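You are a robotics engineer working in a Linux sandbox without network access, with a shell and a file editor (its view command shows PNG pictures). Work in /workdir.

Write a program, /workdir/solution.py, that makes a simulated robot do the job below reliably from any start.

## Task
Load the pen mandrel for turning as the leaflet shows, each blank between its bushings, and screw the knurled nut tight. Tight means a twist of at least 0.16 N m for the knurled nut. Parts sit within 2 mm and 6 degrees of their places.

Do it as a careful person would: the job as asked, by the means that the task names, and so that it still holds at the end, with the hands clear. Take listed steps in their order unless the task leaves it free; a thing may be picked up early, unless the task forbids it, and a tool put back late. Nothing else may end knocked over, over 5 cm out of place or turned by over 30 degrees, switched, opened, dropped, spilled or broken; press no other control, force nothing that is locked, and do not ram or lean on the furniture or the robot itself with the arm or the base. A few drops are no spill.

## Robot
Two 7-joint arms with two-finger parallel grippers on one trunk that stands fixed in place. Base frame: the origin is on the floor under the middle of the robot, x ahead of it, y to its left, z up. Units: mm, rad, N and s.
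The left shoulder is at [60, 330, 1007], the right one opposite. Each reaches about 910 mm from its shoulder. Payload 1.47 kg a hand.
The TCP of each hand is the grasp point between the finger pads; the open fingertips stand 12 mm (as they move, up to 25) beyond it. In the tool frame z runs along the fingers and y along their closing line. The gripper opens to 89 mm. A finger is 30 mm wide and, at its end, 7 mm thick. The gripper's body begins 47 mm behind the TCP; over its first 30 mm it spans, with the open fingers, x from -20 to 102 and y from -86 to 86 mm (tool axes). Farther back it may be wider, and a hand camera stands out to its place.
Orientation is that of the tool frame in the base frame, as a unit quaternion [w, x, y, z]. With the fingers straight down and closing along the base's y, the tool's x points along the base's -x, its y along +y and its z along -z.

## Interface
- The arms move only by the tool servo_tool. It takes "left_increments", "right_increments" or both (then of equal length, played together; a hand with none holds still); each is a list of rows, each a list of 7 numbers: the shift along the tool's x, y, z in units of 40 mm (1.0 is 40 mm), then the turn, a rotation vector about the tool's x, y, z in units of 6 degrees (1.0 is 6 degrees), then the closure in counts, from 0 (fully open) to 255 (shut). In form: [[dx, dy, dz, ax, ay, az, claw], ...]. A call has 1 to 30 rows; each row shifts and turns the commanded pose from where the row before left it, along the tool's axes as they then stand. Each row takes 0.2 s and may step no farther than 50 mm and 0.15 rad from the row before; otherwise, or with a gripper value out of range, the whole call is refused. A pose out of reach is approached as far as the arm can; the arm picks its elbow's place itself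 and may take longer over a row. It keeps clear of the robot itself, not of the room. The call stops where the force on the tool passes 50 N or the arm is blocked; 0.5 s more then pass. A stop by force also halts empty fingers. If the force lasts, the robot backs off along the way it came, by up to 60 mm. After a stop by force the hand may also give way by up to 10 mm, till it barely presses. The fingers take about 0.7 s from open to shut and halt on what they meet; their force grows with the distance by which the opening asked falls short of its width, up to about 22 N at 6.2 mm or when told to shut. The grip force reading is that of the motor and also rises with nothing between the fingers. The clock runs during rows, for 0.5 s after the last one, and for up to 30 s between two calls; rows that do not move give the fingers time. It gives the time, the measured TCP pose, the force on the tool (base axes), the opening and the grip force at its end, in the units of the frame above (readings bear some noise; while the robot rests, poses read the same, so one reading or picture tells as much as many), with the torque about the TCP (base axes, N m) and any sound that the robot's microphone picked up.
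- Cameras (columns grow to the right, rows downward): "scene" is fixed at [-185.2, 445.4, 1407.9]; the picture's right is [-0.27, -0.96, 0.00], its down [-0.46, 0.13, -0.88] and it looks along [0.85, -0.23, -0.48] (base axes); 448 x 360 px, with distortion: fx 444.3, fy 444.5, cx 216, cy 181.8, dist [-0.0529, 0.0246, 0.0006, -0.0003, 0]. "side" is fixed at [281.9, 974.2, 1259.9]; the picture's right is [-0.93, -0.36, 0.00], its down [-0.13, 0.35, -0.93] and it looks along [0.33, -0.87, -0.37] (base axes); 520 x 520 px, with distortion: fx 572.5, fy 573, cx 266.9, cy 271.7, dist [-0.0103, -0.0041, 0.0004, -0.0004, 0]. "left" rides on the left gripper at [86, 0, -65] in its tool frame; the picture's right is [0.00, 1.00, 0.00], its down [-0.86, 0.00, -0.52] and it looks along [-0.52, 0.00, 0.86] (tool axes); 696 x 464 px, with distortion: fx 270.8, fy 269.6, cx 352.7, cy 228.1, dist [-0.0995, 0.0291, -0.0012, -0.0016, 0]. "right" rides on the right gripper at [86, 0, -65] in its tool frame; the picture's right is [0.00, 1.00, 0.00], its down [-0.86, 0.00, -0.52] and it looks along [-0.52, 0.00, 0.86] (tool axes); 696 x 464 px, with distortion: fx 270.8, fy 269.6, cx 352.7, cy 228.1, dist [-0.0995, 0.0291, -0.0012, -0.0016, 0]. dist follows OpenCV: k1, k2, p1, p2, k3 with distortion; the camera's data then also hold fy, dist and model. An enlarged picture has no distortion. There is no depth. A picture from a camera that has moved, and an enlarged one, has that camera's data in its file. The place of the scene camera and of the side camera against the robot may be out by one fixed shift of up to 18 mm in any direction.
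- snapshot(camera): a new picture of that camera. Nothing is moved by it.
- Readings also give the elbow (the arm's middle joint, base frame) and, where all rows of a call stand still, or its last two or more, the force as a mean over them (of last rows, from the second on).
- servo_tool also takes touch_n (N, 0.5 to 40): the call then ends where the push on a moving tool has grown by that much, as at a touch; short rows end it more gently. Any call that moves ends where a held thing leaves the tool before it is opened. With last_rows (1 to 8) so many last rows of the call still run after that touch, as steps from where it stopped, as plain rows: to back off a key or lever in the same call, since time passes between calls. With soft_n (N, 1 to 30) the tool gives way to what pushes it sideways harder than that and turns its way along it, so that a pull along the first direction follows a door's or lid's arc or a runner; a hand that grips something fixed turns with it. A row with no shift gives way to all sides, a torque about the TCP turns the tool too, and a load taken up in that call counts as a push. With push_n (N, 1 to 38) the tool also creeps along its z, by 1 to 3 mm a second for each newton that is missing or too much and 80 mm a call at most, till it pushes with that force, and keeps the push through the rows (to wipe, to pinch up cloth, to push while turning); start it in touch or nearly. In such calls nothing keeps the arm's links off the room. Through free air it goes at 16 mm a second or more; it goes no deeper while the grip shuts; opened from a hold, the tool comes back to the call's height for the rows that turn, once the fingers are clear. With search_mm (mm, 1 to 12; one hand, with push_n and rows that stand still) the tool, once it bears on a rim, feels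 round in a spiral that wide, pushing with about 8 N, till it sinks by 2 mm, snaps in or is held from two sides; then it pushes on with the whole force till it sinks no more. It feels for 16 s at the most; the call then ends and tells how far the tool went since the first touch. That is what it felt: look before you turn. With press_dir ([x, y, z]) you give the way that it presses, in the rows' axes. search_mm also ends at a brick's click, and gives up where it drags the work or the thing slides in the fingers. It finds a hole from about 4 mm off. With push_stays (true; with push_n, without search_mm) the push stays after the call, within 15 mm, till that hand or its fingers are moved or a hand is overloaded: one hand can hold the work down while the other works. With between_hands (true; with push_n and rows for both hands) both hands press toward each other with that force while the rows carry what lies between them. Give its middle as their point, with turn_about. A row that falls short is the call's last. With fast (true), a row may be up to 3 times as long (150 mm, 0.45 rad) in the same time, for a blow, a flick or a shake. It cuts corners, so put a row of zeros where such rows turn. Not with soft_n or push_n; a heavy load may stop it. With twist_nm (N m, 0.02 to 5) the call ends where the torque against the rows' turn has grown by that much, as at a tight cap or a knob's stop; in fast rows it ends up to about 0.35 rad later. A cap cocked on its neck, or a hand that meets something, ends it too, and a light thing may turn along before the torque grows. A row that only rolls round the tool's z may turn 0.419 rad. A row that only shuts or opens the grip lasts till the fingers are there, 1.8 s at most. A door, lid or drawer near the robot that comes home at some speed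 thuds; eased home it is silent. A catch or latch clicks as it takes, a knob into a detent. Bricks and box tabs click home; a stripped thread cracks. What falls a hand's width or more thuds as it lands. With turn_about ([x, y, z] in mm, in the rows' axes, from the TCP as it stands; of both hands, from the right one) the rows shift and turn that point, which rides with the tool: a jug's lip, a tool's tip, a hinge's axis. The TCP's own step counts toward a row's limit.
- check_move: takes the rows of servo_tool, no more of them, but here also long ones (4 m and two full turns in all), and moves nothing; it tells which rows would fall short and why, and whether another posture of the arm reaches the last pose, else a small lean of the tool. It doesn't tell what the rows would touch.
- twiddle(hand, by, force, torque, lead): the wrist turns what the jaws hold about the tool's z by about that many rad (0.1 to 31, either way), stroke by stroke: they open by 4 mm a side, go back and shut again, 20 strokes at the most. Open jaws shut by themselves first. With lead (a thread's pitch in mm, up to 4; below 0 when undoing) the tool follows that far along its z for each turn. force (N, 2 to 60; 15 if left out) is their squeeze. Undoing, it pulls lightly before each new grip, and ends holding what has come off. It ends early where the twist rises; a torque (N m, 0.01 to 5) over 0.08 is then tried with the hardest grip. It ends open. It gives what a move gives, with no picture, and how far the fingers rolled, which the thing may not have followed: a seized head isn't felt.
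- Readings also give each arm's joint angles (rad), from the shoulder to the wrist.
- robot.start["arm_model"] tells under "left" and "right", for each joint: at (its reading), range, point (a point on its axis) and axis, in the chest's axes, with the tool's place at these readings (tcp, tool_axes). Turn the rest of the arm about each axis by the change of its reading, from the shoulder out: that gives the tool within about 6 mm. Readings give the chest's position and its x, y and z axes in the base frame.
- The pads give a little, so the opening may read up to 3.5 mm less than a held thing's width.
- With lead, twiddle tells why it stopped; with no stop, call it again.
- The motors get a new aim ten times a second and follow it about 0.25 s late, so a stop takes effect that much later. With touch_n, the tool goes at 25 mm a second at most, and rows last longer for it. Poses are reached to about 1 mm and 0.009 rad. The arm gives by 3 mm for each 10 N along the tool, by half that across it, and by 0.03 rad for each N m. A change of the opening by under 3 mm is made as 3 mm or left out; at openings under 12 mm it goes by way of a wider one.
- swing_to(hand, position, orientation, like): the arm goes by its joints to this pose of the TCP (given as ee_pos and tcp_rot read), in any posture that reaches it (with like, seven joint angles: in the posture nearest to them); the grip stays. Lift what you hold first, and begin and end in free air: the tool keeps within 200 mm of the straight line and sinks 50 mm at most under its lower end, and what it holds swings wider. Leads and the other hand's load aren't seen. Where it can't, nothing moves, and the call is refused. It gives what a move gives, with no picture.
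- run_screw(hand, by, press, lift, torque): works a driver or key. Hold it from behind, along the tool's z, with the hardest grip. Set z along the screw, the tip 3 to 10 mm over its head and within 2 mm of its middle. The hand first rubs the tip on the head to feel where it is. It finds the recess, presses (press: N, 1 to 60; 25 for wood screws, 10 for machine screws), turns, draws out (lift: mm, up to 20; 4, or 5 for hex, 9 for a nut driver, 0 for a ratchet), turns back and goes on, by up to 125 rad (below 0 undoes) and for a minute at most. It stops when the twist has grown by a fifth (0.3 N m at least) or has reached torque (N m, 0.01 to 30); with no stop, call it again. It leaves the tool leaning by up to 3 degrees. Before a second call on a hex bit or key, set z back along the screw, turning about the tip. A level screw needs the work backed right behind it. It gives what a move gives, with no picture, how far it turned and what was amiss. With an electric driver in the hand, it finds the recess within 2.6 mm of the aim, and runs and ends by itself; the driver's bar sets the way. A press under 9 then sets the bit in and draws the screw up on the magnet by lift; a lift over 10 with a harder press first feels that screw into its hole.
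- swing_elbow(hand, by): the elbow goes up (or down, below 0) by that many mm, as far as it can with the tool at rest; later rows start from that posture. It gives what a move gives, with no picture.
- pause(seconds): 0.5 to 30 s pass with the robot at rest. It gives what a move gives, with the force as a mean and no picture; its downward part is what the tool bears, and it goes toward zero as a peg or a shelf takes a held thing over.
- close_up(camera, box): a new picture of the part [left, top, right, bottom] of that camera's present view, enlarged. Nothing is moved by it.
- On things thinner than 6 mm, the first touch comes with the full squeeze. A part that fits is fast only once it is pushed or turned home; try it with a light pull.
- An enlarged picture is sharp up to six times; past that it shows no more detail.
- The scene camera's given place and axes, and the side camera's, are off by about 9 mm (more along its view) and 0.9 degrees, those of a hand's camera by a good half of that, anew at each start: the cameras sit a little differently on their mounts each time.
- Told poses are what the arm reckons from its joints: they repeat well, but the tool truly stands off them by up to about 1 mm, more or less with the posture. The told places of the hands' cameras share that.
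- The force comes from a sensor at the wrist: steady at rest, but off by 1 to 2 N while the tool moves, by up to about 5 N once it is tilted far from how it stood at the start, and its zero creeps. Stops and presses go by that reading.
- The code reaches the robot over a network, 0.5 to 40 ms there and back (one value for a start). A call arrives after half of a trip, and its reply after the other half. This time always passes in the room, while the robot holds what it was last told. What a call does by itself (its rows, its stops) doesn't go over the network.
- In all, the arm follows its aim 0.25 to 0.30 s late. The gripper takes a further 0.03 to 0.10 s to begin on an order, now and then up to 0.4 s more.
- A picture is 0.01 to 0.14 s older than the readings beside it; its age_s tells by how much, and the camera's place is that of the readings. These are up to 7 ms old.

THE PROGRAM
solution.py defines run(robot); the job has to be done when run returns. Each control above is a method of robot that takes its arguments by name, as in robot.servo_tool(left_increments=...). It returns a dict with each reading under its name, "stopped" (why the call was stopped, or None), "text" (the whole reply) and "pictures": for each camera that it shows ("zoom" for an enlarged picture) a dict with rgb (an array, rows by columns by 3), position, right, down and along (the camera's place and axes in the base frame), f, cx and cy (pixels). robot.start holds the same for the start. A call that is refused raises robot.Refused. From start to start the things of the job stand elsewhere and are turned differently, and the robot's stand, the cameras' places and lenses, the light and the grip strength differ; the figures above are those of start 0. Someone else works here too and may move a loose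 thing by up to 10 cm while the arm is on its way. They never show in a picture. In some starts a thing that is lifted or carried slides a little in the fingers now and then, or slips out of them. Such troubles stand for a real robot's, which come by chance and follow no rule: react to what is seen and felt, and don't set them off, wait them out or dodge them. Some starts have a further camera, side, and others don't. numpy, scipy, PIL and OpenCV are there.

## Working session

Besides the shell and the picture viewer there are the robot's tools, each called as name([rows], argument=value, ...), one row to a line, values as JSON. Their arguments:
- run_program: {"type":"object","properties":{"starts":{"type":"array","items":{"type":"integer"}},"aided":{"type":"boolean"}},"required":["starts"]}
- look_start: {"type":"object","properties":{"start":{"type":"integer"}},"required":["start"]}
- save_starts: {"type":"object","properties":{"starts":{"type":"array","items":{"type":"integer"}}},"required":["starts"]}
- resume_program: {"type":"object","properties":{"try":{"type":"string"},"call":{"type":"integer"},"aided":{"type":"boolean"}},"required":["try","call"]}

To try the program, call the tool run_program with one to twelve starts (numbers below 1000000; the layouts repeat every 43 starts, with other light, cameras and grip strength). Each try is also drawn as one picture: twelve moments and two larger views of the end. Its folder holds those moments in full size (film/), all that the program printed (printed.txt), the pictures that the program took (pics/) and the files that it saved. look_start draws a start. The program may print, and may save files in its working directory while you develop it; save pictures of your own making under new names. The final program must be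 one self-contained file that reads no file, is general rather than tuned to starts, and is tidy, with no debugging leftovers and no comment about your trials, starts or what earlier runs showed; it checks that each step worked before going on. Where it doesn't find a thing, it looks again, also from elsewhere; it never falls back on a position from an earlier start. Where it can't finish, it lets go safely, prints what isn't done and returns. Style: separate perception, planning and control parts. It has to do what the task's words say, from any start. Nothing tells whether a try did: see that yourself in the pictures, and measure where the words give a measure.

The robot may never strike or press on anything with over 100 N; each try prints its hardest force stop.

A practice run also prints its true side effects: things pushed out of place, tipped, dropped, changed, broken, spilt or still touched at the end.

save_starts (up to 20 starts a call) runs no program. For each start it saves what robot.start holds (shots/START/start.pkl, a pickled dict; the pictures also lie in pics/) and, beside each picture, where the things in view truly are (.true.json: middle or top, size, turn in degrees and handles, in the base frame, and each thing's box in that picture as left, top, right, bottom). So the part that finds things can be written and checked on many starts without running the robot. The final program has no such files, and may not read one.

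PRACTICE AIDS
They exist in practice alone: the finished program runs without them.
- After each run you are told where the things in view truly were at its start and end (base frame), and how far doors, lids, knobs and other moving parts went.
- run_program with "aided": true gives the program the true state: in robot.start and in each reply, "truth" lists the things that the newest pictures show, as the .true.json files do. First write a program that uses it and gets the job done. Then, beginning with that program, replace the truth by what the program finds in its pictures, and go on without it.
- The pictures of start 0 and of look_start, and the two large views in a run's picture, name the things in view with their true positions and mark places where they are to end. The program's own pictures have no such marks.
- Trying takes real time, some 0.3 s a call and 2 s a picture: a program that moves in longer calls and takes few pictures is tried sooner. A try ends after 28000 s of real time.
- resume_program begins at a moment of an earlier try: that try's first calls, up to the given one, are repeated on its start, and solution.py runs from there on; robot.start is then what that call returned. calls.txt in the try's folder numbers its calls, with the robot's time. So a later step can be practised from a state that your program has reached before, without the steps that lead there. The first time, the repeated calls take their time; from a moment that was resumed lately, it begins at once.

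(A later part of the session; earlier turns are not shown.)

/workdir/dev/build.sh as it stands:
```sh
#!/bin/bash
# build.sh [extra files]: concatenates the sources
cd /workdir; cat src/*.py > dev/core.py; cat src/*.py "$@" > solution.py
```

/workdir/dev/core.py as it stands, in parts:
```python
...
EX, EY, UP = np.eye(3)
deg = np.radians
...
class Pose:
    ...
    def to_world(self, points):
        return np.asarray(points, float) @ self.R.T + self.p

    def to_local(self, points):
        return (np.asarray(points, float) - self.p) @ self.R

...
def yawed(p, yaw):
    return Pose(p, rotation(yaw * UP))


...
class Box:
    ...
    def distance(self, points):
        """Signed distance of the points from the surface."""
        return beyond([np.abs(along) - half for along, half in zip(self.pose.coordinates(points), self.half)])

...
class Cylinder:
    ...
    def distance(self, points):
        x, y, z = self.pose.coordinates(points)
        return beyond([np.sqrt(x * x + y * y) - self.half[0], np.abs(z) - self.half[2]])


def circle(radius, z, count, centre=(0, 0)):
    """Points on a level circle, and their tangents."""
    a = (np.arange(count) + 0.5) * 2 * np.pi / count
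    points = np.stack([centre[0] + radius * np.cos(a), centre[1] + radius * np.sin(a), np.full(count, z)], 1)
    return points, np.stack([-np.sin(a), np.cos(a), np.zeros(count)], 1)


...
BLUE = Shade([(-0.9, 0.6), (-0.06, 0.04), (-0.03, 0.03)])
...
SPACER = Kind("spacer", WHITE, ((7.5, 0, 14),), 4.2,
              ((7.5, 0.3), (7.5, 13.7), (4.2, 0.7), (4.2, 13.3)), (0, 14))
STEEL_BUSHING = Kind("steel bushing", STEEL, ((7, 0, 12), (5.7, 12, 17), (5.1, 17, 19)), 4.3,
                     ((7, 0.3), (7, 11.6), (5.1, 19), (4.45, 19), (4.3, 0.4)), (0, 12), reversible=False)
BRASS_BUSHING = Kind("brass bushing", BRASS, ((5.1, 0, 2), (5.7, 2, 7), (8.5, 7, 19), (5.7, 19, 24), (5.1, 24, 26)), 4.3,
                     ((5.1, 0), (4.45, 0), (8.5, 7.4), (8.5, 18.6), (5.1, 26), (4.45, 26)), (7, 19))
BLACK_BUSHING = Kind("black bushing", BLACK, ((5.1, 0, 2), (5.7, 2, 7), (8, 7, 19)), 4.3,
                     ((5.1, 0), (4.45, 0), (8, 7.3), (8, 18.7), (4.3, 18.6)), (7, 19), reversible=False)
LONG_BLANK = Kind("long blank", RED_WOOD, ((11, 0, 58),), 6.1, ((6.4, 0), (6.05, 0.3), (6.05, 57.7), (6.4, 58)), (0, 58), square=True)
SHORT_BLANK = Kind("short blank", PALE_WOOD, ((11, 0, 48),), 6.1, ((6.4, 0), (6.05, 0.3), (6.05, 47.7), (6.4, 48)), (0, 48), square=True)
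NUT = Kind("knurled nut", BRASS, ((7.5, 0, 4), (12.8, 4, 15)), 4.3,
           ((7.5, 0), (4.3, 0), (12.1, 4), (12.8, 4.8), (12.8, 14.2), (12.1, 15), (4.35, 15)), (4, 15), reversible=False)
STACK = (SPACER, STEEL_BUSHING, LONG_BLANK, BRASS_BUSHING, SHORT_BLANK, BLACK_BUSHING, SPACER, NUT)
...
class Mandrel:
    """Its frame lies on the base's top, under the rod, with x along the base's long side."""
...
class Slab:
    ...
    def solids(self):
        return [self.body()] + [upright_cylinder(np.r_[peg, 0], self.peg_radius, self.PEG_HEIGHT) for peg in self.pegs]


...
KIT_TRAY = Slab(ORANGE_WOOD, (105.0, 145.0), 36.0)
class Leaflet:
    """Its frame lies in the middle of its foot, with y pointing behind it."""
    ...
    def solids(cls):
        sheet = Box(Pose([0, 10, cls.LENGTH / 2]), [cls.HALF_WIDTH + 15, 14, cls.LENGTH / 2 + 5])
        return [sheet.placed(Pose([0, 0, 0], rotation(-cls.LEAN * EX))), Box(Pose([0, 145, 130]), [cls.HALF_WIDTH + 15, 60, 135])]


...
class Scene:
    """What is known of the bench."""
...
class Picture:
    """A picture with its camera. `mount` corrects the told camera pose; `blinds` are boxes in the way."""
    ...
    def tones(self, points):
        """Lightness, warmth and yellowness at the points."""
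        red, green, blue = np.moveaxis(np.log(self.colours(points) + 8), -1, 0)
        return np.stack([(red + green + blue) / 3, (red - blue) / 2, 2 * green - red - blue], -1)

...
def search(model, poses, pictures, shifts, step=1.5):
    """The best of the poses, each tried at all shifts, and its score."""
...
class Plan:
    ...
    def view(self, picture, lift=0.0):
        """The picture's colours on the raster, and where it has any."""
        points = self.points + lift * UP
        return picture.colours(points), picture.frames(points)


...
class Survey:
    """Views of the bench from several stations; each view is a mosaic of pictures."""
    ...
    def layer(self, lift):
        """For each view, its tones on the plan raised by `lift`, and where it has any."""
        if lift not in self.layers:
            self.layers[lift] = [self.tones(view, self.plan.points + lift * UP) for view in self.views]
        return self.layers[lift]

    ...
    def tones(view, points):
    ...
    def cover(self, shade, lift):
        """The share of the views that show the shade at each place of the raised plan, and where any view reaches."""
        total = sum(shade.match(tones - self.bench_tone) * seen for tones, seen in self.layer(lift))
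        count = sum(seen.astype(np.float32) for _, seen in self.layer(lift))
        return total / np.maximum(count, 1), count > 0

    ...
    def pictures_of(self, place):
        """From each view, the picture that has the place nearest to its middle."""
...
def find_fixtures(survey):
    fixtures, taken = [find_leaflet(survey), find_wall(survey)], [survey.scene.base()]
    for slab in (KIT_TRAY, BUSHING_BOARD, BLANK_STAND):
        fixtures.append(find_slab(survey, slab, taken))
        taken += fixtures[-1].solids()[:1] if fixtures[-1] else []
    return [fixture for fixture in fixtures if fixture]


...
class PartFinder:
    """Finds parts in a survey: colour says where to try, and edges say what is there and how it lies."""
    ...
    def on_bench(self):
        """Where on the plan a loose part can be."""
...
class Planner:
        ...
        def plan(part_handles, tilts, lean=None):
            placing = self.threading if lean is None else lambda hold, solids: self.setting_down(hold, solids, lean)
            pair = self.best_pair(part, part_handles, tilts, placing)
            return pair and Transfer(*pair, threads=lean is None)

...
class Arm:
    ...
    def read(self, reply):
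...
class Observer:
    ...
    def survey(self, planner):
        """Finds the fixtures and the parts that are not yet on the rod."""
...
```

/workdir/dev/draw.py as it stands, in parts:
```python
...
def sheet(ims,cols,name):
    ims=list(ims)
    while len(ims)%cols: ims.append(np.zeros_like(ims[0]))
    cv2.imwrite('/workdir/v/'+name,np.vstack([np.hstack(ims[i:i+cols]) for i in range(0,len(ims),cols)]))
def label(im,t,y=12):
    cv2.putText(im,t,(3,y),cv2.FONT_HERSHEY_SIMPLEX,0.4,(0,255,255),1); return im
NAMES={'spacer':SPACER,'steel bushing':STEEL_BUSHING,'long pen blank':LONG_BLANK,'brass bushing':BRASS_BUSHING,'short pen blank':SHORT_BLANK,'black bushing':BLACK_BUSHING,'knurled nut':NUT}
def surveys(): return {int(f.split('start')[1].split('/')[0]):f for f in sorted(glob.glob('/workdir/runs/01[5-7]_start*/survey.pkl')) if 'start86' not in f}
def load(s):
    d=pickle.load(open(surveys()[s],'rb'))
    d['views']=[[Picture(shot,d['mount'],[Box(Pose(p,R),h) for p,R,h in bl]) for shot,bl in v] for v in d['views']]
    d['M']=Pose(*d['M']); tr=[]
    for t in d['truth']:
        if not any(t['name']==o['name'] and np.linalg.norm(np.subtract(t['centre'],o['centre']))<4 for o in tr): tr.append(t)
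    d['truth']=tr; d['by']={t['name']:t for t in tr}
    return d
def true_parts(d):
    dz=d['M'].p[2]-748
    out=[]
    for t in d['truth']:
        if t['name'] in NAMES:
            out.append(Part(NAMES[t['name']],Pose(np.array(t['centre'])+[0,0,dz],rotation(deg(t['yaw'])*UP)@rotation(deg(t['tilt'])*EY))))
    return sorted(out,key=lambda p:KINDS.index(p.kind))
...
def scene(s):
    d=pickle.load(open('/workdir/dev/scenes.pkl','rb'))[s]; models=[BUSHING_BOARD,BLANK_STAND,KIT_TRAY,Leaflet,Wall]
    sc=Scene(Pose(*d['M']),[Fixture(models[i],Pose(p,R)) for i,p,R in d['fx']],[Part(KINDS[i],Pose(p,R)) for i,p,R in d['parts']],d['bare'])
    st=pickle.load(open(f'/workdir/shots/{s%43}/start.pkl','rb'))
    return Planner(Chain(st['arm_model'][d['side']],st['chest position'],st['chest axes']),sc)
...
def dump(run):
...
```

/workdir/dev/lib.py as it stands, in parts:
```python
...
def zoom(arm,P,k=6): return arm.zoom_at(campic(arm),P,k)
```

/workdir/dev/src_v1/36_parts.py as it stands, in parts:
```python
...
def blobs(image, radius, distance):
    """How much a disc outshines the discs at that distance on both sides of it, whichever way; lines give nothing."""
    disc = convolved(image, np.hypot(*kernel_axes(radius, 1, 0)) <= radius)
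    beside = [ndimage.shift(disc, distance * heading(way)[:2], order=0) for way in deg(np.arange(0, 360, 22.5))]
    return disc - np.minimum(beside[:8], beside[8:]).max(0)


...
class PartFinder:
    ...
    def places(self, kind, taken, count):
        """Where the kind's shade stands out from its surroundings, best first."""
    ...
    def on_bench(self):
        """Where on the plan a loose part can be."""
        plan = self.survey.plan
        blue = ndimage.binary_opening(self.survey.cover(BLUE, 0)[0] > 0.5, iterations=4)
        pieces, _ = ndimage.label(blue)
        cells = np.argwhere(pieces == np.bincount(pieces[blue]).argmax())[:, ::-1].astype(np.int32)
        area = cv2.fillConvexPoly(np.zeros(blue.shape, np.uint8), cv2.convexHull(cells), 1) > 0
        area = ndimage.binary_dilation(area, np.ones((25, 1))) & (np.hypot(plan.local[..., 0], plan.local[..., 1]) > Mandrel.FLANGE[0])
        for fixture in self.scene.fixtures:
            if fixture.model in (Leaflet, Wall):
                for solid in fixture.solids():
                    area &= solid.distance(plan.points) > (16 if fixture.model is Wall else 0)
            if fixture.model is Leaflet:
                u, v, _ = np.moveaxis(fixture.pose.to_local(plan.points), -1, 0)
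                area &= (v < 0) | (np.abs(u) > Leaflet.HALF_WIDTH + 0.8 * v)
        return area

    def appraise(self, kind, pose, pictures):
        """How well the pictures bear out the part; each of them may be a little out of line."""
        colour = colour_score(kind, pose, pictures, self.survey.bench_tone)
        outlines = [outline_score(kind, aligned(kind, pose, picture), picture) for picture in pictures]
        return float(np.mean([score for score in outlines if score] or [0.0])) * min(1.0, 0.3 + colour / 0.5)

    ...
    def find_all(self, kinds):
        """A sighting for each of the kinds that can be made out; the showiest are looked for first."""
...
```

```bash
cd /workdir && head -12 runs/036_start306/log.txt | cut -c1-420; cat runs/036_start306/pics/024_zoom.json; ls runs/036_start306/pics | grep png | tr '\n' ' ' | cut -c1-1500; ls runs/036_start306
```

```text
[ 17    28s] calibrate [663.42 309.9  747.71] yaw 135.3 mount [ 1.36 -0.59  1.88] [-0.01  0.39 -0.79] views 6 anchors 1
[ 33    35s] find_all long blank [704. 172. 773.] 0deg 0.59; knurled nut [576. 449. 751.] 0deg 0.53; brass bushing [492. 427. 758.] 0deg 0.44; short blank [737. 122. 768.] 0deg 0.57; spacer [740. 328. 737.] 0deg 0.55; black bushing [562. 398. 754.] 0deg 0.50; steel bushing [466. 425. 754.] 0deg 0.44
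[ 33    35s] transfer spacer: tilt 45 az 91 c 3.9 way 2 w 15+7 -> rod tilt 45 az -43 c 4.1 way 1 drop 45
[ 38    56s] resting 0.66 shift [ 0.01 -1.18  0.43] turn 0.0 lean 0 err [ 0.39  0.17 -0.04] true tilt 0
[ 49    75s] travel True refusals 1 wanted [-0.14  0.1   0.01  1.94  0.91  0.79 -1.48] got [-0.19  0.1   0.06  1.94  0.91  0.79 -1.48]
[ 49    75s] descend HIGH carry
[ 51    76s] between_fingers 0.31 shift [-0.73  0.2   0.09] turn [-0.05  0.46  0.  ] err [-0.54 -0.32  0.13] true tilt 0
[ 51    76s] find_tip [ 0.28 -0.52  0.  ] 0.90
[ 57    84s] touch_down True over goal 176.5
[ 58    97s] feel_down over goal 96.2 lateral [0.34 0.26] F [-0.01  0.05 -0.3 ]
[ 63   106s] on_rod spacer [-0.2   0.77] err [ 0.42 -0.1  -0.29] true tilt 0
[ 63   106s] transfer steel bushing: tilt 56 az -29 c 3.9 way 2 w 14+16 -> rod tilt 56 az 33 c 0.4 way 1 drop 0
{"position": [770.9, 147.6, 1141.4], "right": [0.2647, -0.9643, -0.0041], "down": [-0.9568, -0.2631, 0.1242], "along": [-0.1209, -0.0289, -0.9923], "f": 609.0, "cx": 681.0, "cy": 555.8, "age_s": 0.097}000_left.png 000_right.png 000_scene.png 000_side.png 004_zoom.png 006_zoom.png 009_zoom.png 011_zoom.png 013_zoom.png 016_zoom.png 019_zoom.png 024_zoom.png 025_zoom.png 026_zoom.png 027_zoom.png 030_zoom.png 031_zoom.png 032_zoom.png 033_zoom.png 035_zoom.png 036_zoom.png 037_zoom.png 038_zoom.png 045_zoom.png 062_zoom.png 077_zoom.png 083_zoom.png 097_zoom.png 113_zoom.png 118_zoom.png 130_zoom.png 143_zoom.png 148_zoom.png 161_zoom.png 174_zoom.png 178_zoom.png 190_zoom.png 200_zoom.png 205_zoom.png 218_zoom.png 230_zoom.png 232_zoom.png 235_zoom.png 236_zoom.png 237_zoom.png 238_zoom.png 240_zoom.png 241_zoom.png 242_zoom.png 243_zoom.png 245_zoom.png 246_zoom.png 247_zoom.png 248_zoom.png 250_zoom.png 251_zoom.png 252_zoom.png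 253_zoom.png 256_zoom.png 259_zoom.png 260_zoom.png 261_zoom.png 262_zoom.png 264_zoom.png 265_zoom.png 266_zoom.png 267_zoom.png 269_zoom.png 270_zoom.png 271_zoom.png 272_zoom.png 274_zoom.png 275_zoom.png 276_zoom.png 277_zoom.png 279_zoom.png 282_zoom.png 283_zoom.png 284_zoom.png 285_zoom.png 288_zoom.png 289_zoom.png 290_zoom.png 291_zoom.png 293_zoom.png 294_zoom.png 295_zoom.png 296_zoom.png 300_zoom.png 302_zoom.png 304_zoom.png 306_zoom.png 309_zoom.png 310_zoom.png 311_zoom.png 312_zoom.png 314_zoom.png 315_zoom.png 316_zoom.png 317_zoom.png 320_zoom.png 321_zoom.png 322_zoom.png 323_zoom.png 325_zoom.png 326_zoom.png 327_zoom.png 328_zoom.png 330_zoom.png 334_zoom.png 335_zoom.png 336_zoom.png 337_zoom.png 339_zoom.png 340_zoom.png 341
calls.txt
dump.pkl
film
film.png
log.txt
pics
printed.txt
solution.py
```

```bash
cd /workdir && cat >> dev/draw.py <<'E'
import json,re
def run_surveys(run):
    """(scene, views) of each survey of a run, rebuilt from its pictures and log"""
    d=glob.glob(f'/workdir/runs/{run}*/')[0]; l=[x for x in open(d+'log.txt') if 'calibrate' in x][0]
    v=[np.array(x.split(),float) for x in re.findall(r'\[([^\]s]*)\]',l)]; yaw=float(re.search(r'yaw (\S+)',l).group(1))
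    M=yawed(v[0],deg(yaw)); mount=np.r_[v[1],deg(v[2])]
    M=yawed(M.p,M.yaw+np.pi*(M.R[:,1]@(M.p-[60,330*np.sign(M.p[1]),0])<0))
    out=[]; views=[]; cur=[]; last=-99
    for f in sorted(glob.glob(d+'pics/*_zoom.json')):
        j=json.load(open(f)); n=int(f.split('/')[-1].split('_')[0])
        if abs(j['f']-609)>40 or abs(j['cx']-348)<60:
            if len(views)>=2: out.append((M,views))
            views=[]; cur=[]; continue
        j['rgb']=cv2.imread(f[:-4]+'png')[...,::-1].copy(); cur.append(Picture(j,mount))
        if len(cur)==4: views.append(cur); cur=[]
    if len(views)>=2: out.append((M,views))
    return out
E
cat > dev/t5.py <<'E'
from draw import *
S=run_surveys('036_start306'); print(len(S),[len(v) for M,v in S])
ims=[]
for M,views in S[:3]:
    sc=Scene(M); sv=Survey(views,sc); sc.fixtures=find_fixtures(sv); pf=PartFinder(sv)
    p=np.array([426,405,730.]); l=sv.plan.frame.to_local(p); print(l)
    i=np.unravel_index(np.linalg.norm(sv.plan.points-p,axis=-1).argmin(),sv.plan.points.shape[:2]); print(i,pf.on_bench[i])
    rgb=np.zeros(sv.plan.points.shape,np.float32)
    for v in views:
        for pic in v:
            c,seen=sv.plan.view(pic); rgb[seen]=c[seen]
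    rgb[~pf.on_bench]*=.5
    im=np.ascontiguousarray(rgb.astype(np.uint8).transpose(1,0,2)[::-1,:,::-1]); im=cv2.resize(im,None,fx=1.6,fy=1.6)
    cv2.circle(im,(int(i[0]*1.6),int((280-i[1])*1.6)),12,(0,0,255),1); ims.append(im)
sheet(ims,1,'a.png')
E
cd dev && python3 t5.py
```

```text
9 [3, 4, 4, 3, 4, 4, 3, 4, 4]
[-235.65  -99.4     0.29]
(np.int64(172), np.int64(90)) False
[-235.65  -99.4     0.29]
(np.int64(172), np.int64(90)) False
[-235.65  -99.4     0.29]
(np.int64(172), np.int64(90)) False
```

View /workdir/v/a.png

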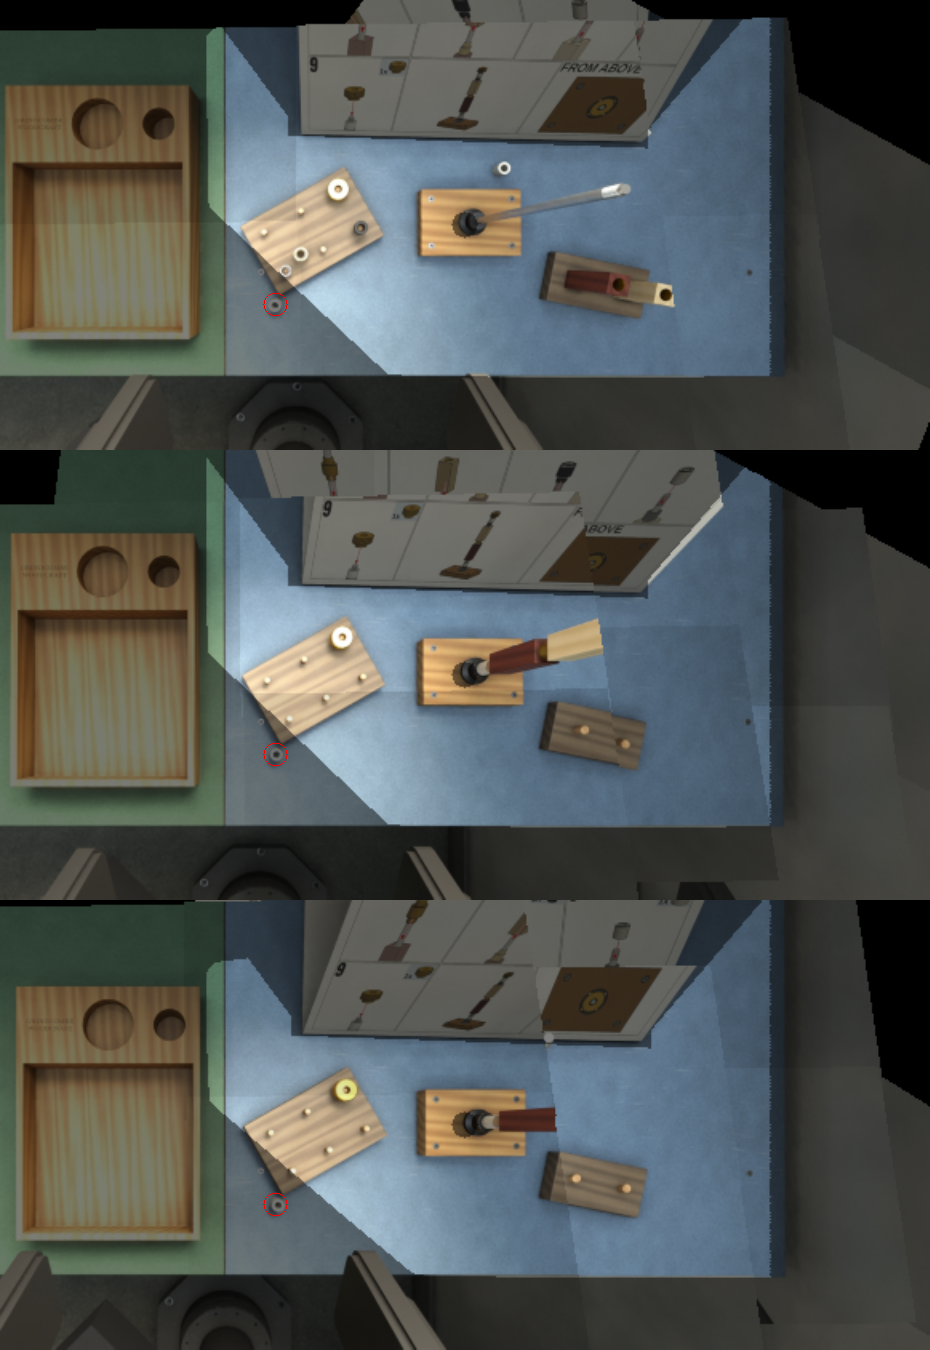

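```bash
cd /workdir && cat > dev/t6.py <<'E'
from draw import *
ims=[]
for s in list(surveys())[::2][:21]:
    d=load(s); sc=Scene(d['M']); sv=Survey(d['views'],sc); sc.fixtures=find_fixtures(sv); pf=PartFinder(sv)
    rgb=np.zeros(sv.plan.points.shape,np.float32)
    for v in d['views']:
        for pic in v:
            c,seen=sv.plan.view(pic); rgb[seen]=c[seen]
    rgb*=(.4+.6*pf.on_bench)[...,None]
    im=np.ascontiguousarray(rgb.astype(np.uint8).transpose(1,0,2)[::-1,:,::-1]); im=cv2.resize(im,None,fx=.75,fy=.75,interpolation=cv2.INTER_AREA)
    ims.append(label(im,str(s)))
sheet(ims,3,'a.png')
E
cd dev && time python3 t6.py
```

```text
real	0m54.957s
user	0m54.678s
sys	0m0.893s
```

View /workdir/v/a.png

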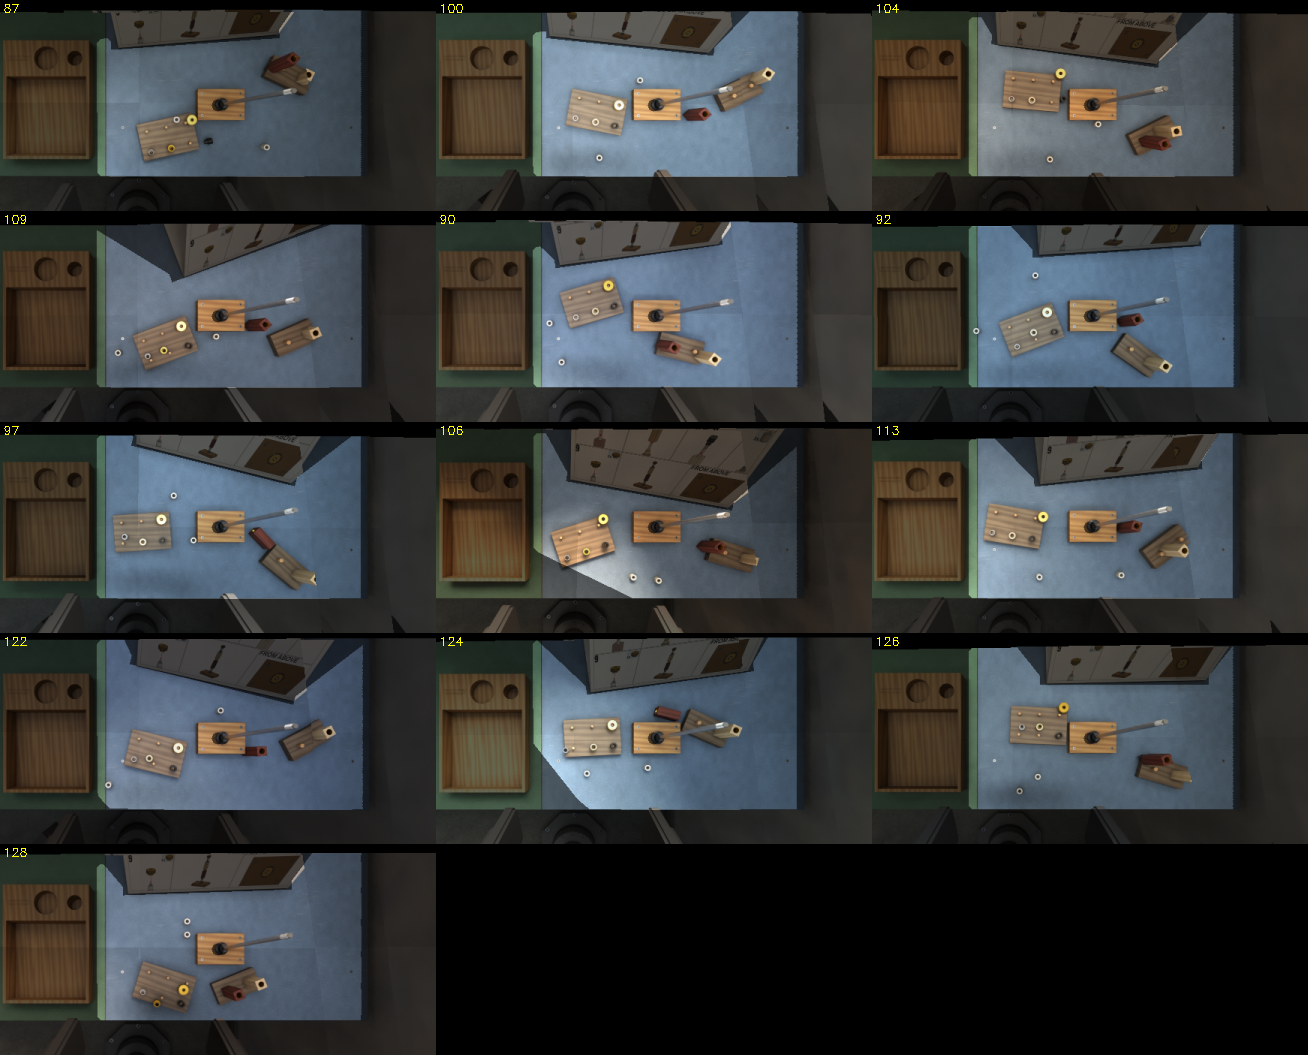

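```bash
cd /workdir && python3 - <<'E'
p='src/36_parts.py'; s=open(p).read()
a=s.index('        """Where on the plan a loose part can be."""'); b=s.index('    def appraise')
s=s[:a]+'''        """Where on the plan a loose part can be: behind the bench's edge, and off the rod, the wall, the tray and the leaflet."""
        plan = self.survey.plan
        blue_rows = (self.survey.cover(BLUE, 0)[0] > 0.5).mean(0) > 0.15
        area = (np.cumsum(blue_rows) > 0) & (np.hypot(plan.local[..., 0], plan.local[..., 1]) > Mandrel.FLANGE[0])
        for fixture in self.scene.fixtures:
            if fixture.model in (Leaflet, Wall, KIT_TRAY):
                for solid in fixture.solids():
                    area &= solid.distance(plan.points + 5 * UP) > (0 if fixture.model is Leaflet else 8)
            if fixture.model is Leaflet:
                u, v, _ = np.moveaxis(fixture.pose.to_local(plan.points), -1, 0)
                area &= (v < 0) | (np.abs(u) > Leaflet.HALF_WIDTH + 0.8 * v)
        return area

'''+s[b:]
open(p,'w').write(s)
E
dev/build.sh dev/spy.py; cat dev/t_parts.py; cat > dev/t5.py <<'E'
from draw import *
S=run_surveys('036_start306')
ims=[]
for k,(M,views) in enumerate(S[:3]):
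    sc=Scene(M); sc.loaded=6*(k>0); sv=Survey(views,sc); sc.fixtures=find_fixtures(sv); pf=PartFinder(sv)
    rgb=np.zeros(sv.plan.points.shape,np.float32)
    for v in views:
        for pic in v:
            c,seen=sv.plan.view(pic); rgb[seen]=c[seen]
    rgb[~pf.on_bench]*=.5
    im=np.ascontiguousarray(rgb.astype(np.uint8).transpose(1,0,2)[::-1,:,::-1]); im=cv2.resize(im,None,fx=1.2,fy=1.2)
    for n,p in enumerate(pf.places(SPACER,[],6)):
        l=M.to_local(p); c=(int((l[0]+580)*.6),int((280-l[1])*.6)); cv2.circle(im,c,9,(0,0,255),1); cv2.putText(im,str(n),(c[0]+9,c[1]),0,.4,(0,0,255))
    print([(s.part.kind.name,s.part.pose.p.round(),round(s.score,2)) for s in pf.find_all(STACK[sc.loaded:])]); ims.append(im)
sheet(ims,1,'a.png')
E
cd dev; python3 t5.py
```

```text
import sys,time; sys.path.insert(0,'/workdir/dev')
from draw import *
PartFinder.POSSIBLE=0.0
bad=[]
for s in ([int(a) for a in sys.argv[1:]] or surveys()):
    d=load(s); sc=Scene(d['M']); sv=Survey(d['views'],sc); sc.fixtures=find_fixtures(sv); t0=time.time()
    pf=PartFinder(sv); F=pf.find_all(STACK); P=true_parts(d); out=f'{s} {time.time()-t0:4.1f}s'
    for f in F:
        c=[p for p in P if p.kind is f.part.kind]
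        if not c: out+=' | notruth'; continue
        p=min(c,key=lambda p:np.linalg.norm(p.pose.p-f.part.pose.p)); e=np.linalg.norm(p.pose.p-f.part.pose.p)
        a=p.axis@f.part.axis; a=np.degrees(np.arccos(min(1,abs(a) if p.kind.reversible or abs(p.axis[2])<.9 else a)))
        if abs(p.axis[2])<.9: a=abs(np.degrees(np.arccos(abs(p.axis[2]))-np.arccos(abs(f.part.axis[2]))))
        flag=e>6 or a>8
        out+=f' |{p.kind.name[:3]} {f.score:.2f}'+(f' **{e:.0f}mm {a:.0f}d' if flag else '')
        if flag or f.score<0.27:
            for q in sv.pictures_of(p.pose.p-20*UP)[:3]: bad.append(label(overlay(q,[(p.kind,f.part.pose,(0,255,0))],crop=(p.pose.p,45 if p.kind.square else 22),out=180),f'{s} {p.kind.name}'))
    print(out,flush=True)
if bad: sheet(bad[:45],9,'a.png')
[('long blank', array([704., 172., 773.]), 0.59), ('knurled nut', array([148., 572., 742.]), 0.2), ('brass bushing', array([492., 426., 758.]), 0.45), ('short blank', array([737., 122., 768.]), 0.57), ('spacer', array([740., 328., 736.]), 0.64), ('black bushing', array([562., 398., 754.]), 0.43), ('steel bushing', array([428., 405., 754.]), 0.3)]
[('knurled nut', array([576., 450., 752.]), 0.43)]
[('knurled nut', array([576., 450., 751.]), 0.52)]
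```

View /workdir/v/a.png

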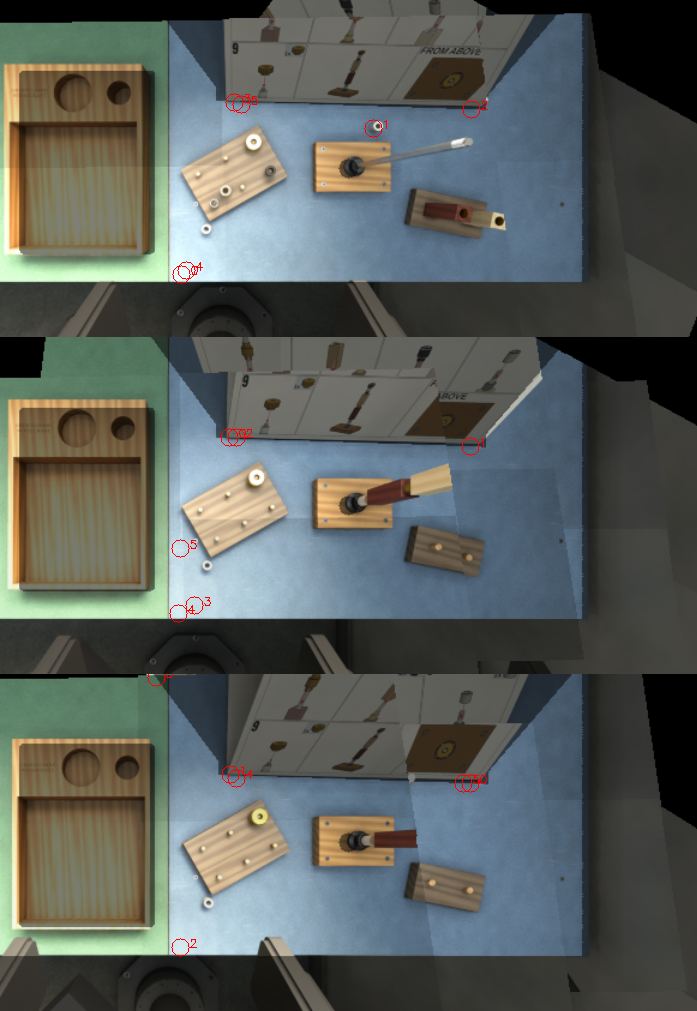

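```bash
cd /workdir && cat >> dev/draw.py <<'E'
def layout_truth(s):
    tr=[]
    for f in glob.glob(f'/workdir/shots/{s%43}/pics/*.true.json'):
        j=json.load(open(f))
        for t in (j if isinstance(j,list) else j.get('things',j.get('truth'))):
            if t['name'] in NAMES and not any(t['name']==o['name'] and np.linalg.norm(np.subtract(t['centre'],o['centre']))<4 for o in tr): tr.append(t)
    return tr
def first_surveys():
    """name, loader -> (M, views, true parts)"""
    out=[]
    for s in surveys():
        def f(s=s): d=load(s); return d['M'],d['views'],true_parts(d)
        out.append((str(s),f))
    seen=set(surveys())
    for l in sorted(glob.glob('/workdir/runs/0[2-9]*/log.txt')):
        run=l.split('/')[3]; s=int(run.split('start')[1])
        if s in seen or 'calibrate' not in open(l).read() or len(glob.glob(f'/workdir/runs/{run}/pics/*zoom.png'))<22: continue
        seen.add(s)
        def f(s=s,run=run):
            M,views=run_surveys(run,1)[0]; return M,views,true_parts(dict(M=M,truth=layout_truth(s)))
        out.append((run,f))
    return out
E
sed -i 's/^def run_surveys(run):/def run_surveys(run,most=99):/; s/^            views=\[\]; cur=\[\]; continue/            if len(out)>=most: return out\n            views=[]; cur=[]; continue/' dev/draw.py
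ls shots/5/pics; head -c 600 shots/5/pics/*scene.true.json; cd dev; python3 -c "
from draw import *
F=first_surveys(); print(len(F),[n for n,f in F]); print([len(layout_truth(s)) for s in range(43)])"
```

```text
000_left.json
000_left.png
000_left.true.json
000_right.json
000_right.png
000_right.true.json
000_scene.json
000_scene.png
000_scene.true.json
000_side.json
000_side.png
000_side.true.json
{"time_s": 0.0, "things": [{"name": "spacer", "centre": [740.0, 327.0, 737.0], "size": [15.0, 14.0, 14.0], "yaw": 74.0, "tilt": 0, "foot_top_z": [730.0, 744.0], "box": [138, 221, 144, 229]}, {"name": "steel bushing", "centre": [467.0, 425.0, 754.0], "size": [14.0, 13.0, 19.0], "yaw": -15.0, "tilt": 0, "foot_top_z": [745.0, 764.0], "box": [133, 299, 141, 309]}, {"name": "long pen blank", "centre": [702.0, 172.0, 774.0], "size": [22.0, 22.0, 58.0], "yaw": -56.0, "tilt": 0, "foot_top_z": [745.0, 803.0], "box": [191, 195, 202, 217]}, {"name": "brass bushing", "centre": [493.0, 427.0, 758.0], "size45 ['87', '89', '100', '101', '104', '108', '109', '129', '90', '91', '92', '94', '97', '98', '106', '107', '113', '117', '122', '123', '124', '125', '126', '127', '128', '130', '032_start176', '032_start183', '032_start186', '032_start192', '032_start194', '032_start208', '032_start210', '032_start213', '035_start177', '035_start301', '036_start302', '036_start303', '036_start304', '036_start305', '036_start306', '036_start307', '036_start308', '036_start309', '036_start310']
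[8, 8, 8, 8, 8, 8, 8, 8, 8, 8, 8, 8, 8, 8, 8, 8, 8, 8, 8, 8, 8, 8, 8, 8, 8, 8, 8, 8, 8, 8, 8, 8, 8, 8, 8, 8, 8, 8, 8, 8, 8, 8, 8]
```

```bash
cd /workdir && python3 - <<'E'
p='src/36_parts.py'; s=open(p).read()
a=s.index('        """Where on the plan a loose part can be'); b=s.index('        for fixture in self.scene.fixtures:\n            if fixture.model in (Leaflet, Wall, KIT')
s=s[:a]+'''        """Where on the plan a loose part can be: on the blue plate or just off its end, clear of the rod, the wall and the leaflet."""
        plan = self.survey.plan
        blue = self.survey.cover(BLUE, 0)[0] > 0.5
        u, v, _ = np.moveaxis(plan.local, -1, 0)
        area = (u > u[blue.mean(1) > 0.15].min() - 40) & (v > v[:, blue.mean(0) > 0.15].min()) & (np.hypot(u, v) > Mandrel.FLANGE[0])
'''+s[b:]
s=s.replace("""            if fixture.model in (Leaflet, Wall, KIT_TRAY):
                for solid in fixture.solids():
                    area &= solid.distance(plan.points + 5 * UP) > (0 if fixture.model is Leaflet else 8)
""","""            if fixture.model in (Leaflet, Wall):
                for solid in fixture.solids():
                    area &= solid.distance(plan.points) > (16 if fixture.model is Wall else 0)
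""")
open(p,'w').write(s)
E
dev/build.sh dev/spy.py; cat > dev/t_rank.py <<'E'
from draw import *
import time
def oddness(tones,seen,size=41,tol=(0.12,0.04,0.06)):
    scale=np.array([50,200,120],np.float32); off=np.array([0,128,128],np.float32)
    med=(cv2.medianBlur(np.clip(tones*scale+off,0,255).round().astype(np.uint8),size)-off)/scale
    return np.clip(np.linalg.norm((tones-med)/np.array(tol,np.float32),axis=-1)-0.5,0,1)*seen
def ranked(pf,merit,kind,taken,count=12):
    plan=pf.survey.plan; merit=merit*pf.on_bench
    for solid in taken: merit*=solid.distance(np.dstack([plan.points[..., :2], np.full(merit.shape, solid.pose.p[2])])) > 3
    places=[];ms=[]
    while len(places)<count and merit.max()>0.01:
        places.append(plan.points[np.unravel_index(merit.argmax(), merit.shape)]); ms.append(merit.max())
        merit[np.linalg.norm(plan.points - places[-1], axis=-1) < kind.radius + kind.length / 4] = 0
    return places,ms
F=first_surveys()[int(sys.argv[1])::2]; R={}
order=(LONG_BLANK, NUT, BRASS_BUSHING, SHORT_BLANK, SPACER, BLACK_BUSHING, STEEL_BUSHING)
for name,f in F:
    M,views,P=f(); sc=Scene(M); sv=Survey(views,sc); sc.fixtures=find_fixtures(sv); pf=PartFinder(sv)
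    odd={l:[oddness(*x) for x in sv.layer(l)] for l in (11,28,45)}; taken=[]; line=name
    for part in sorted(P,key=lambda p:order.index(p.kind)):
        kind=part.kind; res=[]; lifts=(11, 28, 45) if kind.square else (11, 28)
        match={l:[kind.shade.match(t-sv.bench_tone)*s for t,s in sv.layer(l)] for l in lifts}
        for var,g in enumerate((lambda m,o:m,lambda m,o:m*o,lambda m,o:(0.2+0.8*m)*o,lambda m,o:(0.4+0.6*m)*o)):
            merit=np.max([blobs(sum(g(m,o) for m,o in zip(match[l],odd[l]))/np.maximum(sum(s*1. for t,s in sv.layer(l)),1),kind.radius/2,(kind.length/2+kind.radius+6)/2) for l in lifts],0)
            pl,ms=ranked(pf,merit,kind,[p.solid() for p in P if p is not part and (p.kind is kind or order.index(p.kind)<order.index(kind))])
            d=[np.abs((p-part.pose.p)[:2]).max() for p in pl]; r=next((i for i,x in enumerate(d) if x<kind.length/4+3.5),12)
            res.append((r,ms[r] if r<12 else 0,max([m for x,m in zip(d,ms) if x>kind.diagonal*.7]+[0.01])))
        R[name,kind.name,tuple(part.pose.p)]=res
        if any(r[0]>1 for r in res): line+=f' | {kind.name} {[r[0] for r in res]}'
    print(line,flush=True)
pickle.dump(R,open(f'/tmp/rank{sys.argv[1]}.pkl','wb'))
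E
cd dev; (python3 t_rank.py 0 > /tmp/r0 2>&1 &  python3 t_rank.py 1 > /tmp/r1 2>&1; wait); cat /tmp/r0 /tmp/r1 | grep '|\|Error\|line'; python3 - <<'E'
import pickle,numpy as np
R={**pickle.load(open('/tmp/rank0.pkl','rb')),**pickle.load(open('/tmp/rank1.pkl','rb'))}
for k in sorted({k[1] for k in R}):
    a=np.array([v for kk,v in R.items() if kk[1]==k]); print(k,'mean rank',a[:,:,0].mean(0).round(2),'5% margin',np.percentile(a[:,:,1]/a[:,:,2],5,axis=0).round(2),'min merit',a[:,:,1].min(0).round(2))
E
```

```text
87 | steel bushing [2, 3, 2, 2]
100 | steel bushing [4, 3, 4, 4]
104 | black bushing [0, 0, 0, 10] | steel bushing [3, 4, 4, 5]
109 | steel bushing [1, 0, 1, 2]
90 | steel bushing [2, 4, 5, 6]
92 | spacer [1, 2, 2, 5] | steel bushing [2, 3, 3, 5]
97 | spacer [2, 2, 0, 0] | steel bushing [2, 2, 1, 0]
106 | spacer [2, 2, 2, 0] | steel bushing [2, 3, 3, 5]
113 | steel bushing [2, 4, 2, 3]
122 | spacer [6, 10, 10, 0] | steel bushing [4, 7, 7, 6]
124 | brass bushing [2, 2, 1, 0] | black bushing [3, 2, 0, 1] | steel bushing [2, 3, 3, 3]
126 | steel bushing [1, 1, 1, 2]
128 | steel bushing [2, 4, 3, 3]
032_start176 | brass bushing [1, 2, 0, 0] | spacer [3, 2, 1, 0] | spacer [3, 3, 3, 4] | steel bushing [3, 3, 4, 7]
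032_start186 | brass bushing [2, 2, 1, 0] | steel bushing [3, 4, 4, 3]
032_start194 | steel bushing [1, 1, 2, 2]
032_start210 | brass bushing [2, 2, 0, 0] | steel bushing [2, 2, 2, 3]
035_start177 | spacer [2, 2, 0, 0] | steel bushing [2, 2, 3, 7]
036_start302 | spacer [1, 1, 2, 1] | steel bushing [2, 2, 2, 3]
036_start304 | steel bushing [4, 4, 4, 5]
036_start306 | spacer [12, 12, 12, 12] | black bushing [2, 4, 3, 3] | steel bushing [6, 8, 10, 12]
036_start308 | steel bushing [1, 1, 1, 2]
036_start310 | steel bushing [2, 2, 3, 2]
89 | steel bushing [3, 2, 2, 3]
101 | spacer [2, 2, 0, 0] | steel bushing [5, 6, 6, 5]
108 | spacer [5, 5, 11, 0] | steel bushing [3, 4, 4, 5]
91 | steel bushing [2, 4, 6, 12]
94 | spacer [2, 2, 0, 0] | steel bushing [2, 2, 2, 2]
98 | steel bushing [1, 2, 3, 5]
117 | spacer [0, 1, 1, 2] | steel bushing [1, 5, 4, 5]
123 | steel bushing [4, 5, 5, 7]
125 | steel bushing [1, 1, 3, 7]
127 | spacer [2, 2, 2, 0] | steel bushing [2, 2, 5, 5]
130 | steel bushing [2, 3, 2, 2]
032_start183 | steel bushing [3, 2, 2, 1]
032_start192 | steel bushing [1, 1, 1, 2]
032_start208 | knurled nut [2, 2, 2, 1] | steel bushing [3, 3, 3, 3]
032_start213 | steel bushing [5, 7, 10, 12]
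036_start303 | steel bushing [2, 2, 5, 6]
036_start305 | steel bushing [2, 2, 4, 4]
036_start307 | spacer [1, 1, 1, 2] | steel bushing [1, 2, 2, 2]
036_start309 | steel bushing [2, 2, 2, 2]
black bushing mean rank [0.18 0.22 0.16 0.4 ] 5% margin [0.91 0.92 0.9  0.81] min merit [0.38 0.38 0.39 0.39]
brass bushing mean rank [0.31 0.33 0.09 0.02] 5% margin [0.76 0.76 0.93 1.07] min merit [0.52 0.52 0.58 0.55]
knurled nut mean rank [0.16 0.16 0.13 0.09] 5% margin [0.89 0.89 0.93 0.92] min merit [0.4  0.4  0.41 0.42]
long blank mean rank [0.   0.   0.   0.02] 5% margin [4.06 4.06 3.12 1.65] min merit [0.86 0.86 0.75 0.62]
short blank mean rank [0.   0.   0.   0.02] 5% margin [1.81 2.   1.72 1.36] min merit [0.72 0.72 0.69 0.59]
spacer mean rank [0.88 0.93 0.57 0.32] 5% margin [0.74 0.77 0.82 0.87] min merit [0. 0. 0. 0.]
steel bushing mean rank [2.27 2.84 3.24 4.07] 5% margin [0.58 0.57 0.58 0.11] min merit [0.48 0.48 0.37 0.  ]
```

```bash
cd /workdir && cat > dev/t5.py <<'E'
from draw import *
exec(open('t_rank.py').read().split('F=first')[0])
F=dict(first_surveys()); ims=[]
for name,kind in (('036_start306',SPACER),('122',SPACER),('032_start213',STEEL_BUSHING),('91',STEEL_BUSHING)):
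    M,views,P=F[name](); sc=Scene(M); sv=Survey(views,sc); sc.fixtures=find_fixtures(sv); pf=PartFinder(sv)
    rgb=np.zeros(sv.plan.points.shape,np.float32)
    for v in views[::-1]:
        for pic in v:
            c,seen=sv.plan.view(pic,11); rgb[seen]=c[seen]
    lifts=(11,28); odd={l:[oddness(*x) for x in sv.layer(l)] for l in lifts}
    match={l:[kind.shade.match(t-sv.bench_tone)*s for t,s in sv.layer(l)] for l in lifts}
    cov=[sum((0.2+.8*m)*o for m,o in zip(match[l],odd[l]))/np.maximum(sum(s*1. for t,s in sv.layer(l)),1) for l in lifts]
    merit=np.max([blobs(c,kind.radius/2,(kind.length/2+kind.radius+6)/2) for c in cov],0)
    pl,ms=ranked(pf,merit,kind,[])
    for img in (rgb,np.dstack([cov[0],cov[1],cov[1]])*255):
        im=np.ascontiguousarray(img.astype(np.uint8).transpose(1,0,2)[::-1,:,::-1])[30:250,110:490]; im=cv2.resize(im,None,fx=1.6,fy=1.6)
        for n,p in enumerate(pl):
            l=M.to_local(p); c=(int(((l[0]+580)/2-110)*1.6),int(((280-l[1])/2-30)*1.6)); cv2.circle(im,c,10,(0,255,0),1); cv2.putText(im,str(n),(c[0]+9,c[1]),0,.4,(0,255,0))
        ims.append(im)
    for p in P:
        if p.kind is kind: print(name,[ (q.tones(p.pose.to_world(np.array([[6,0,kind.length/2],[0,6,kind.length/2],[20,0,-7]])))-sv.bench_tone).round(2).tolist() for q in sv.pictures_of(p.pose.p-20*UP)])
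sheet(ims,2,'a.png')
E
cd dev; python3 t5.py
```

```text
036_start306 [[[0.18000000715255737, 0.10000000149011612, -0.019999999552965164], [0.5299999713897705, 0.1899999976158142, -0.0], [-0.05000000074505806, 0.0, 0.0]], [[0.6899999976158142, 0.1899999976158142, -0.0], [0.6800000071525574, 0.1899999976158142, -0.0], [0.05000000074505806, 0.0, 0.0]], [[0.550000011920929, 0.1899999976158142, 0.0], [0.6800000071525574, 0.1899999976158142, -0.0], [0.05000000074505806, -0.0, -0.009999999776482582]]]
036_start306 [[[0.6299999952316284, 0.1899999976158142, -0.009999999776482582], [0.5, 0.09000000357627869, 0.009999999776482582], [0.4300000071525574, 0.07000000029802322, 0.029999999329447746]], [[0.7300000190734863, 0.18000000715255737, -0.03999999910593033], [0.7300000190734863, 0.17000000178813934, -0.03999999910593033], [0.5400000214576721, 0.07000000029802322, 0.019999999552965164]], [[0.7400000095367432, 0.17000000178813934, -0.03999999910593033], [0.7400000095367432, 0.18000000715255737, -0.03999999910593033], [0.5699999928474426, 0.07999999821186066, 0.019999999552965164]]]
122 [[[0.6800000071525574, 0.1899999976158142, 0.019999999552965164], [-0.3100000023841858, 0.27000001072883606, 0.03999999910593033], [0.18000000715255737, 0.05000000074505806, 0.029999999329447746]], [[0.7900000214576721, 0.1899999976158142, 0.029999999329447746], [0.18000000715255737, 0.20999999344348907, 0.019999999552965164], [0.25999999046325684, 0.05999999865889549, 0.019999999552965164]]]
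122 [[[-0.07999999821186066, 0.2199999988079071, 0.019999999552965164], [0.20000000298023224, 0.09000000357627869, -0.009999999776482582], [0.07999999821186066, 0.009999999776482582, 0.0]], [[0.7900000214576721, 0.20000000298023224, 0.019999999552965164], [0.3499999940395355, 0.1599999964237213, 0.0], [0.20000000298023224, 0.009999999776482582, 0.009999999776482582]], [[0.550000011920929, 0.1899999976158142, 0.009999999776482582], [-0.07999999821186066, 0.17000000178813934, 0.009999999776482582], [0.07999999821186066, 0.0, 0.009999999776482582]]]
032_start213 [[[-0.09000000357627869, 0.33000001311302185, -0.0], [0.1899999976158142, 0.3700000047683716, 0.009999999776482582], [0.1899999976158142, 0.38999998569488525, 0.05000000074505806]], [[-0.019999999552965164, 0.33000001311302185, -0.009999999776482582], [0.3700000047683716, 0.2800000011920929, -0.009999999776482582], [0.30000001192092896, 0.3700000047683716, 0.029999999329447746]], [[0.25, 0.23999999463558197, -0.019999999552965164], [0.3199999928474426, 0.23999999463558197, -0.019999999552965164], [0.25999999046325684, 0.3799999952316284, 0.03999999910593033]]]
91 [[[-0.33000001311302185, 0.27000001072883606, 0.0], [0.029999999329447746, 0.28999999165534973, 0.029999999329447746], [-0.36000001430511475, 0.30000001192092896, 0.009999999776482582]], [[-0.10999999940395355, 0.23000000417232513, 0.0], [-0.009999999776482582, 0.25, -0.019999999552965164], [-0.23999999463558197, 0.3100000023841858, 0.009999999776482582]], [[0.25, 0.1599999964237213, -0.03999999910593033], [0.3100000023841858, 0.1599999964237213, -0.03999999910593033], [-0.11999999731779099, 0.3199999928474426, 0.07000000029802322]]]
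```

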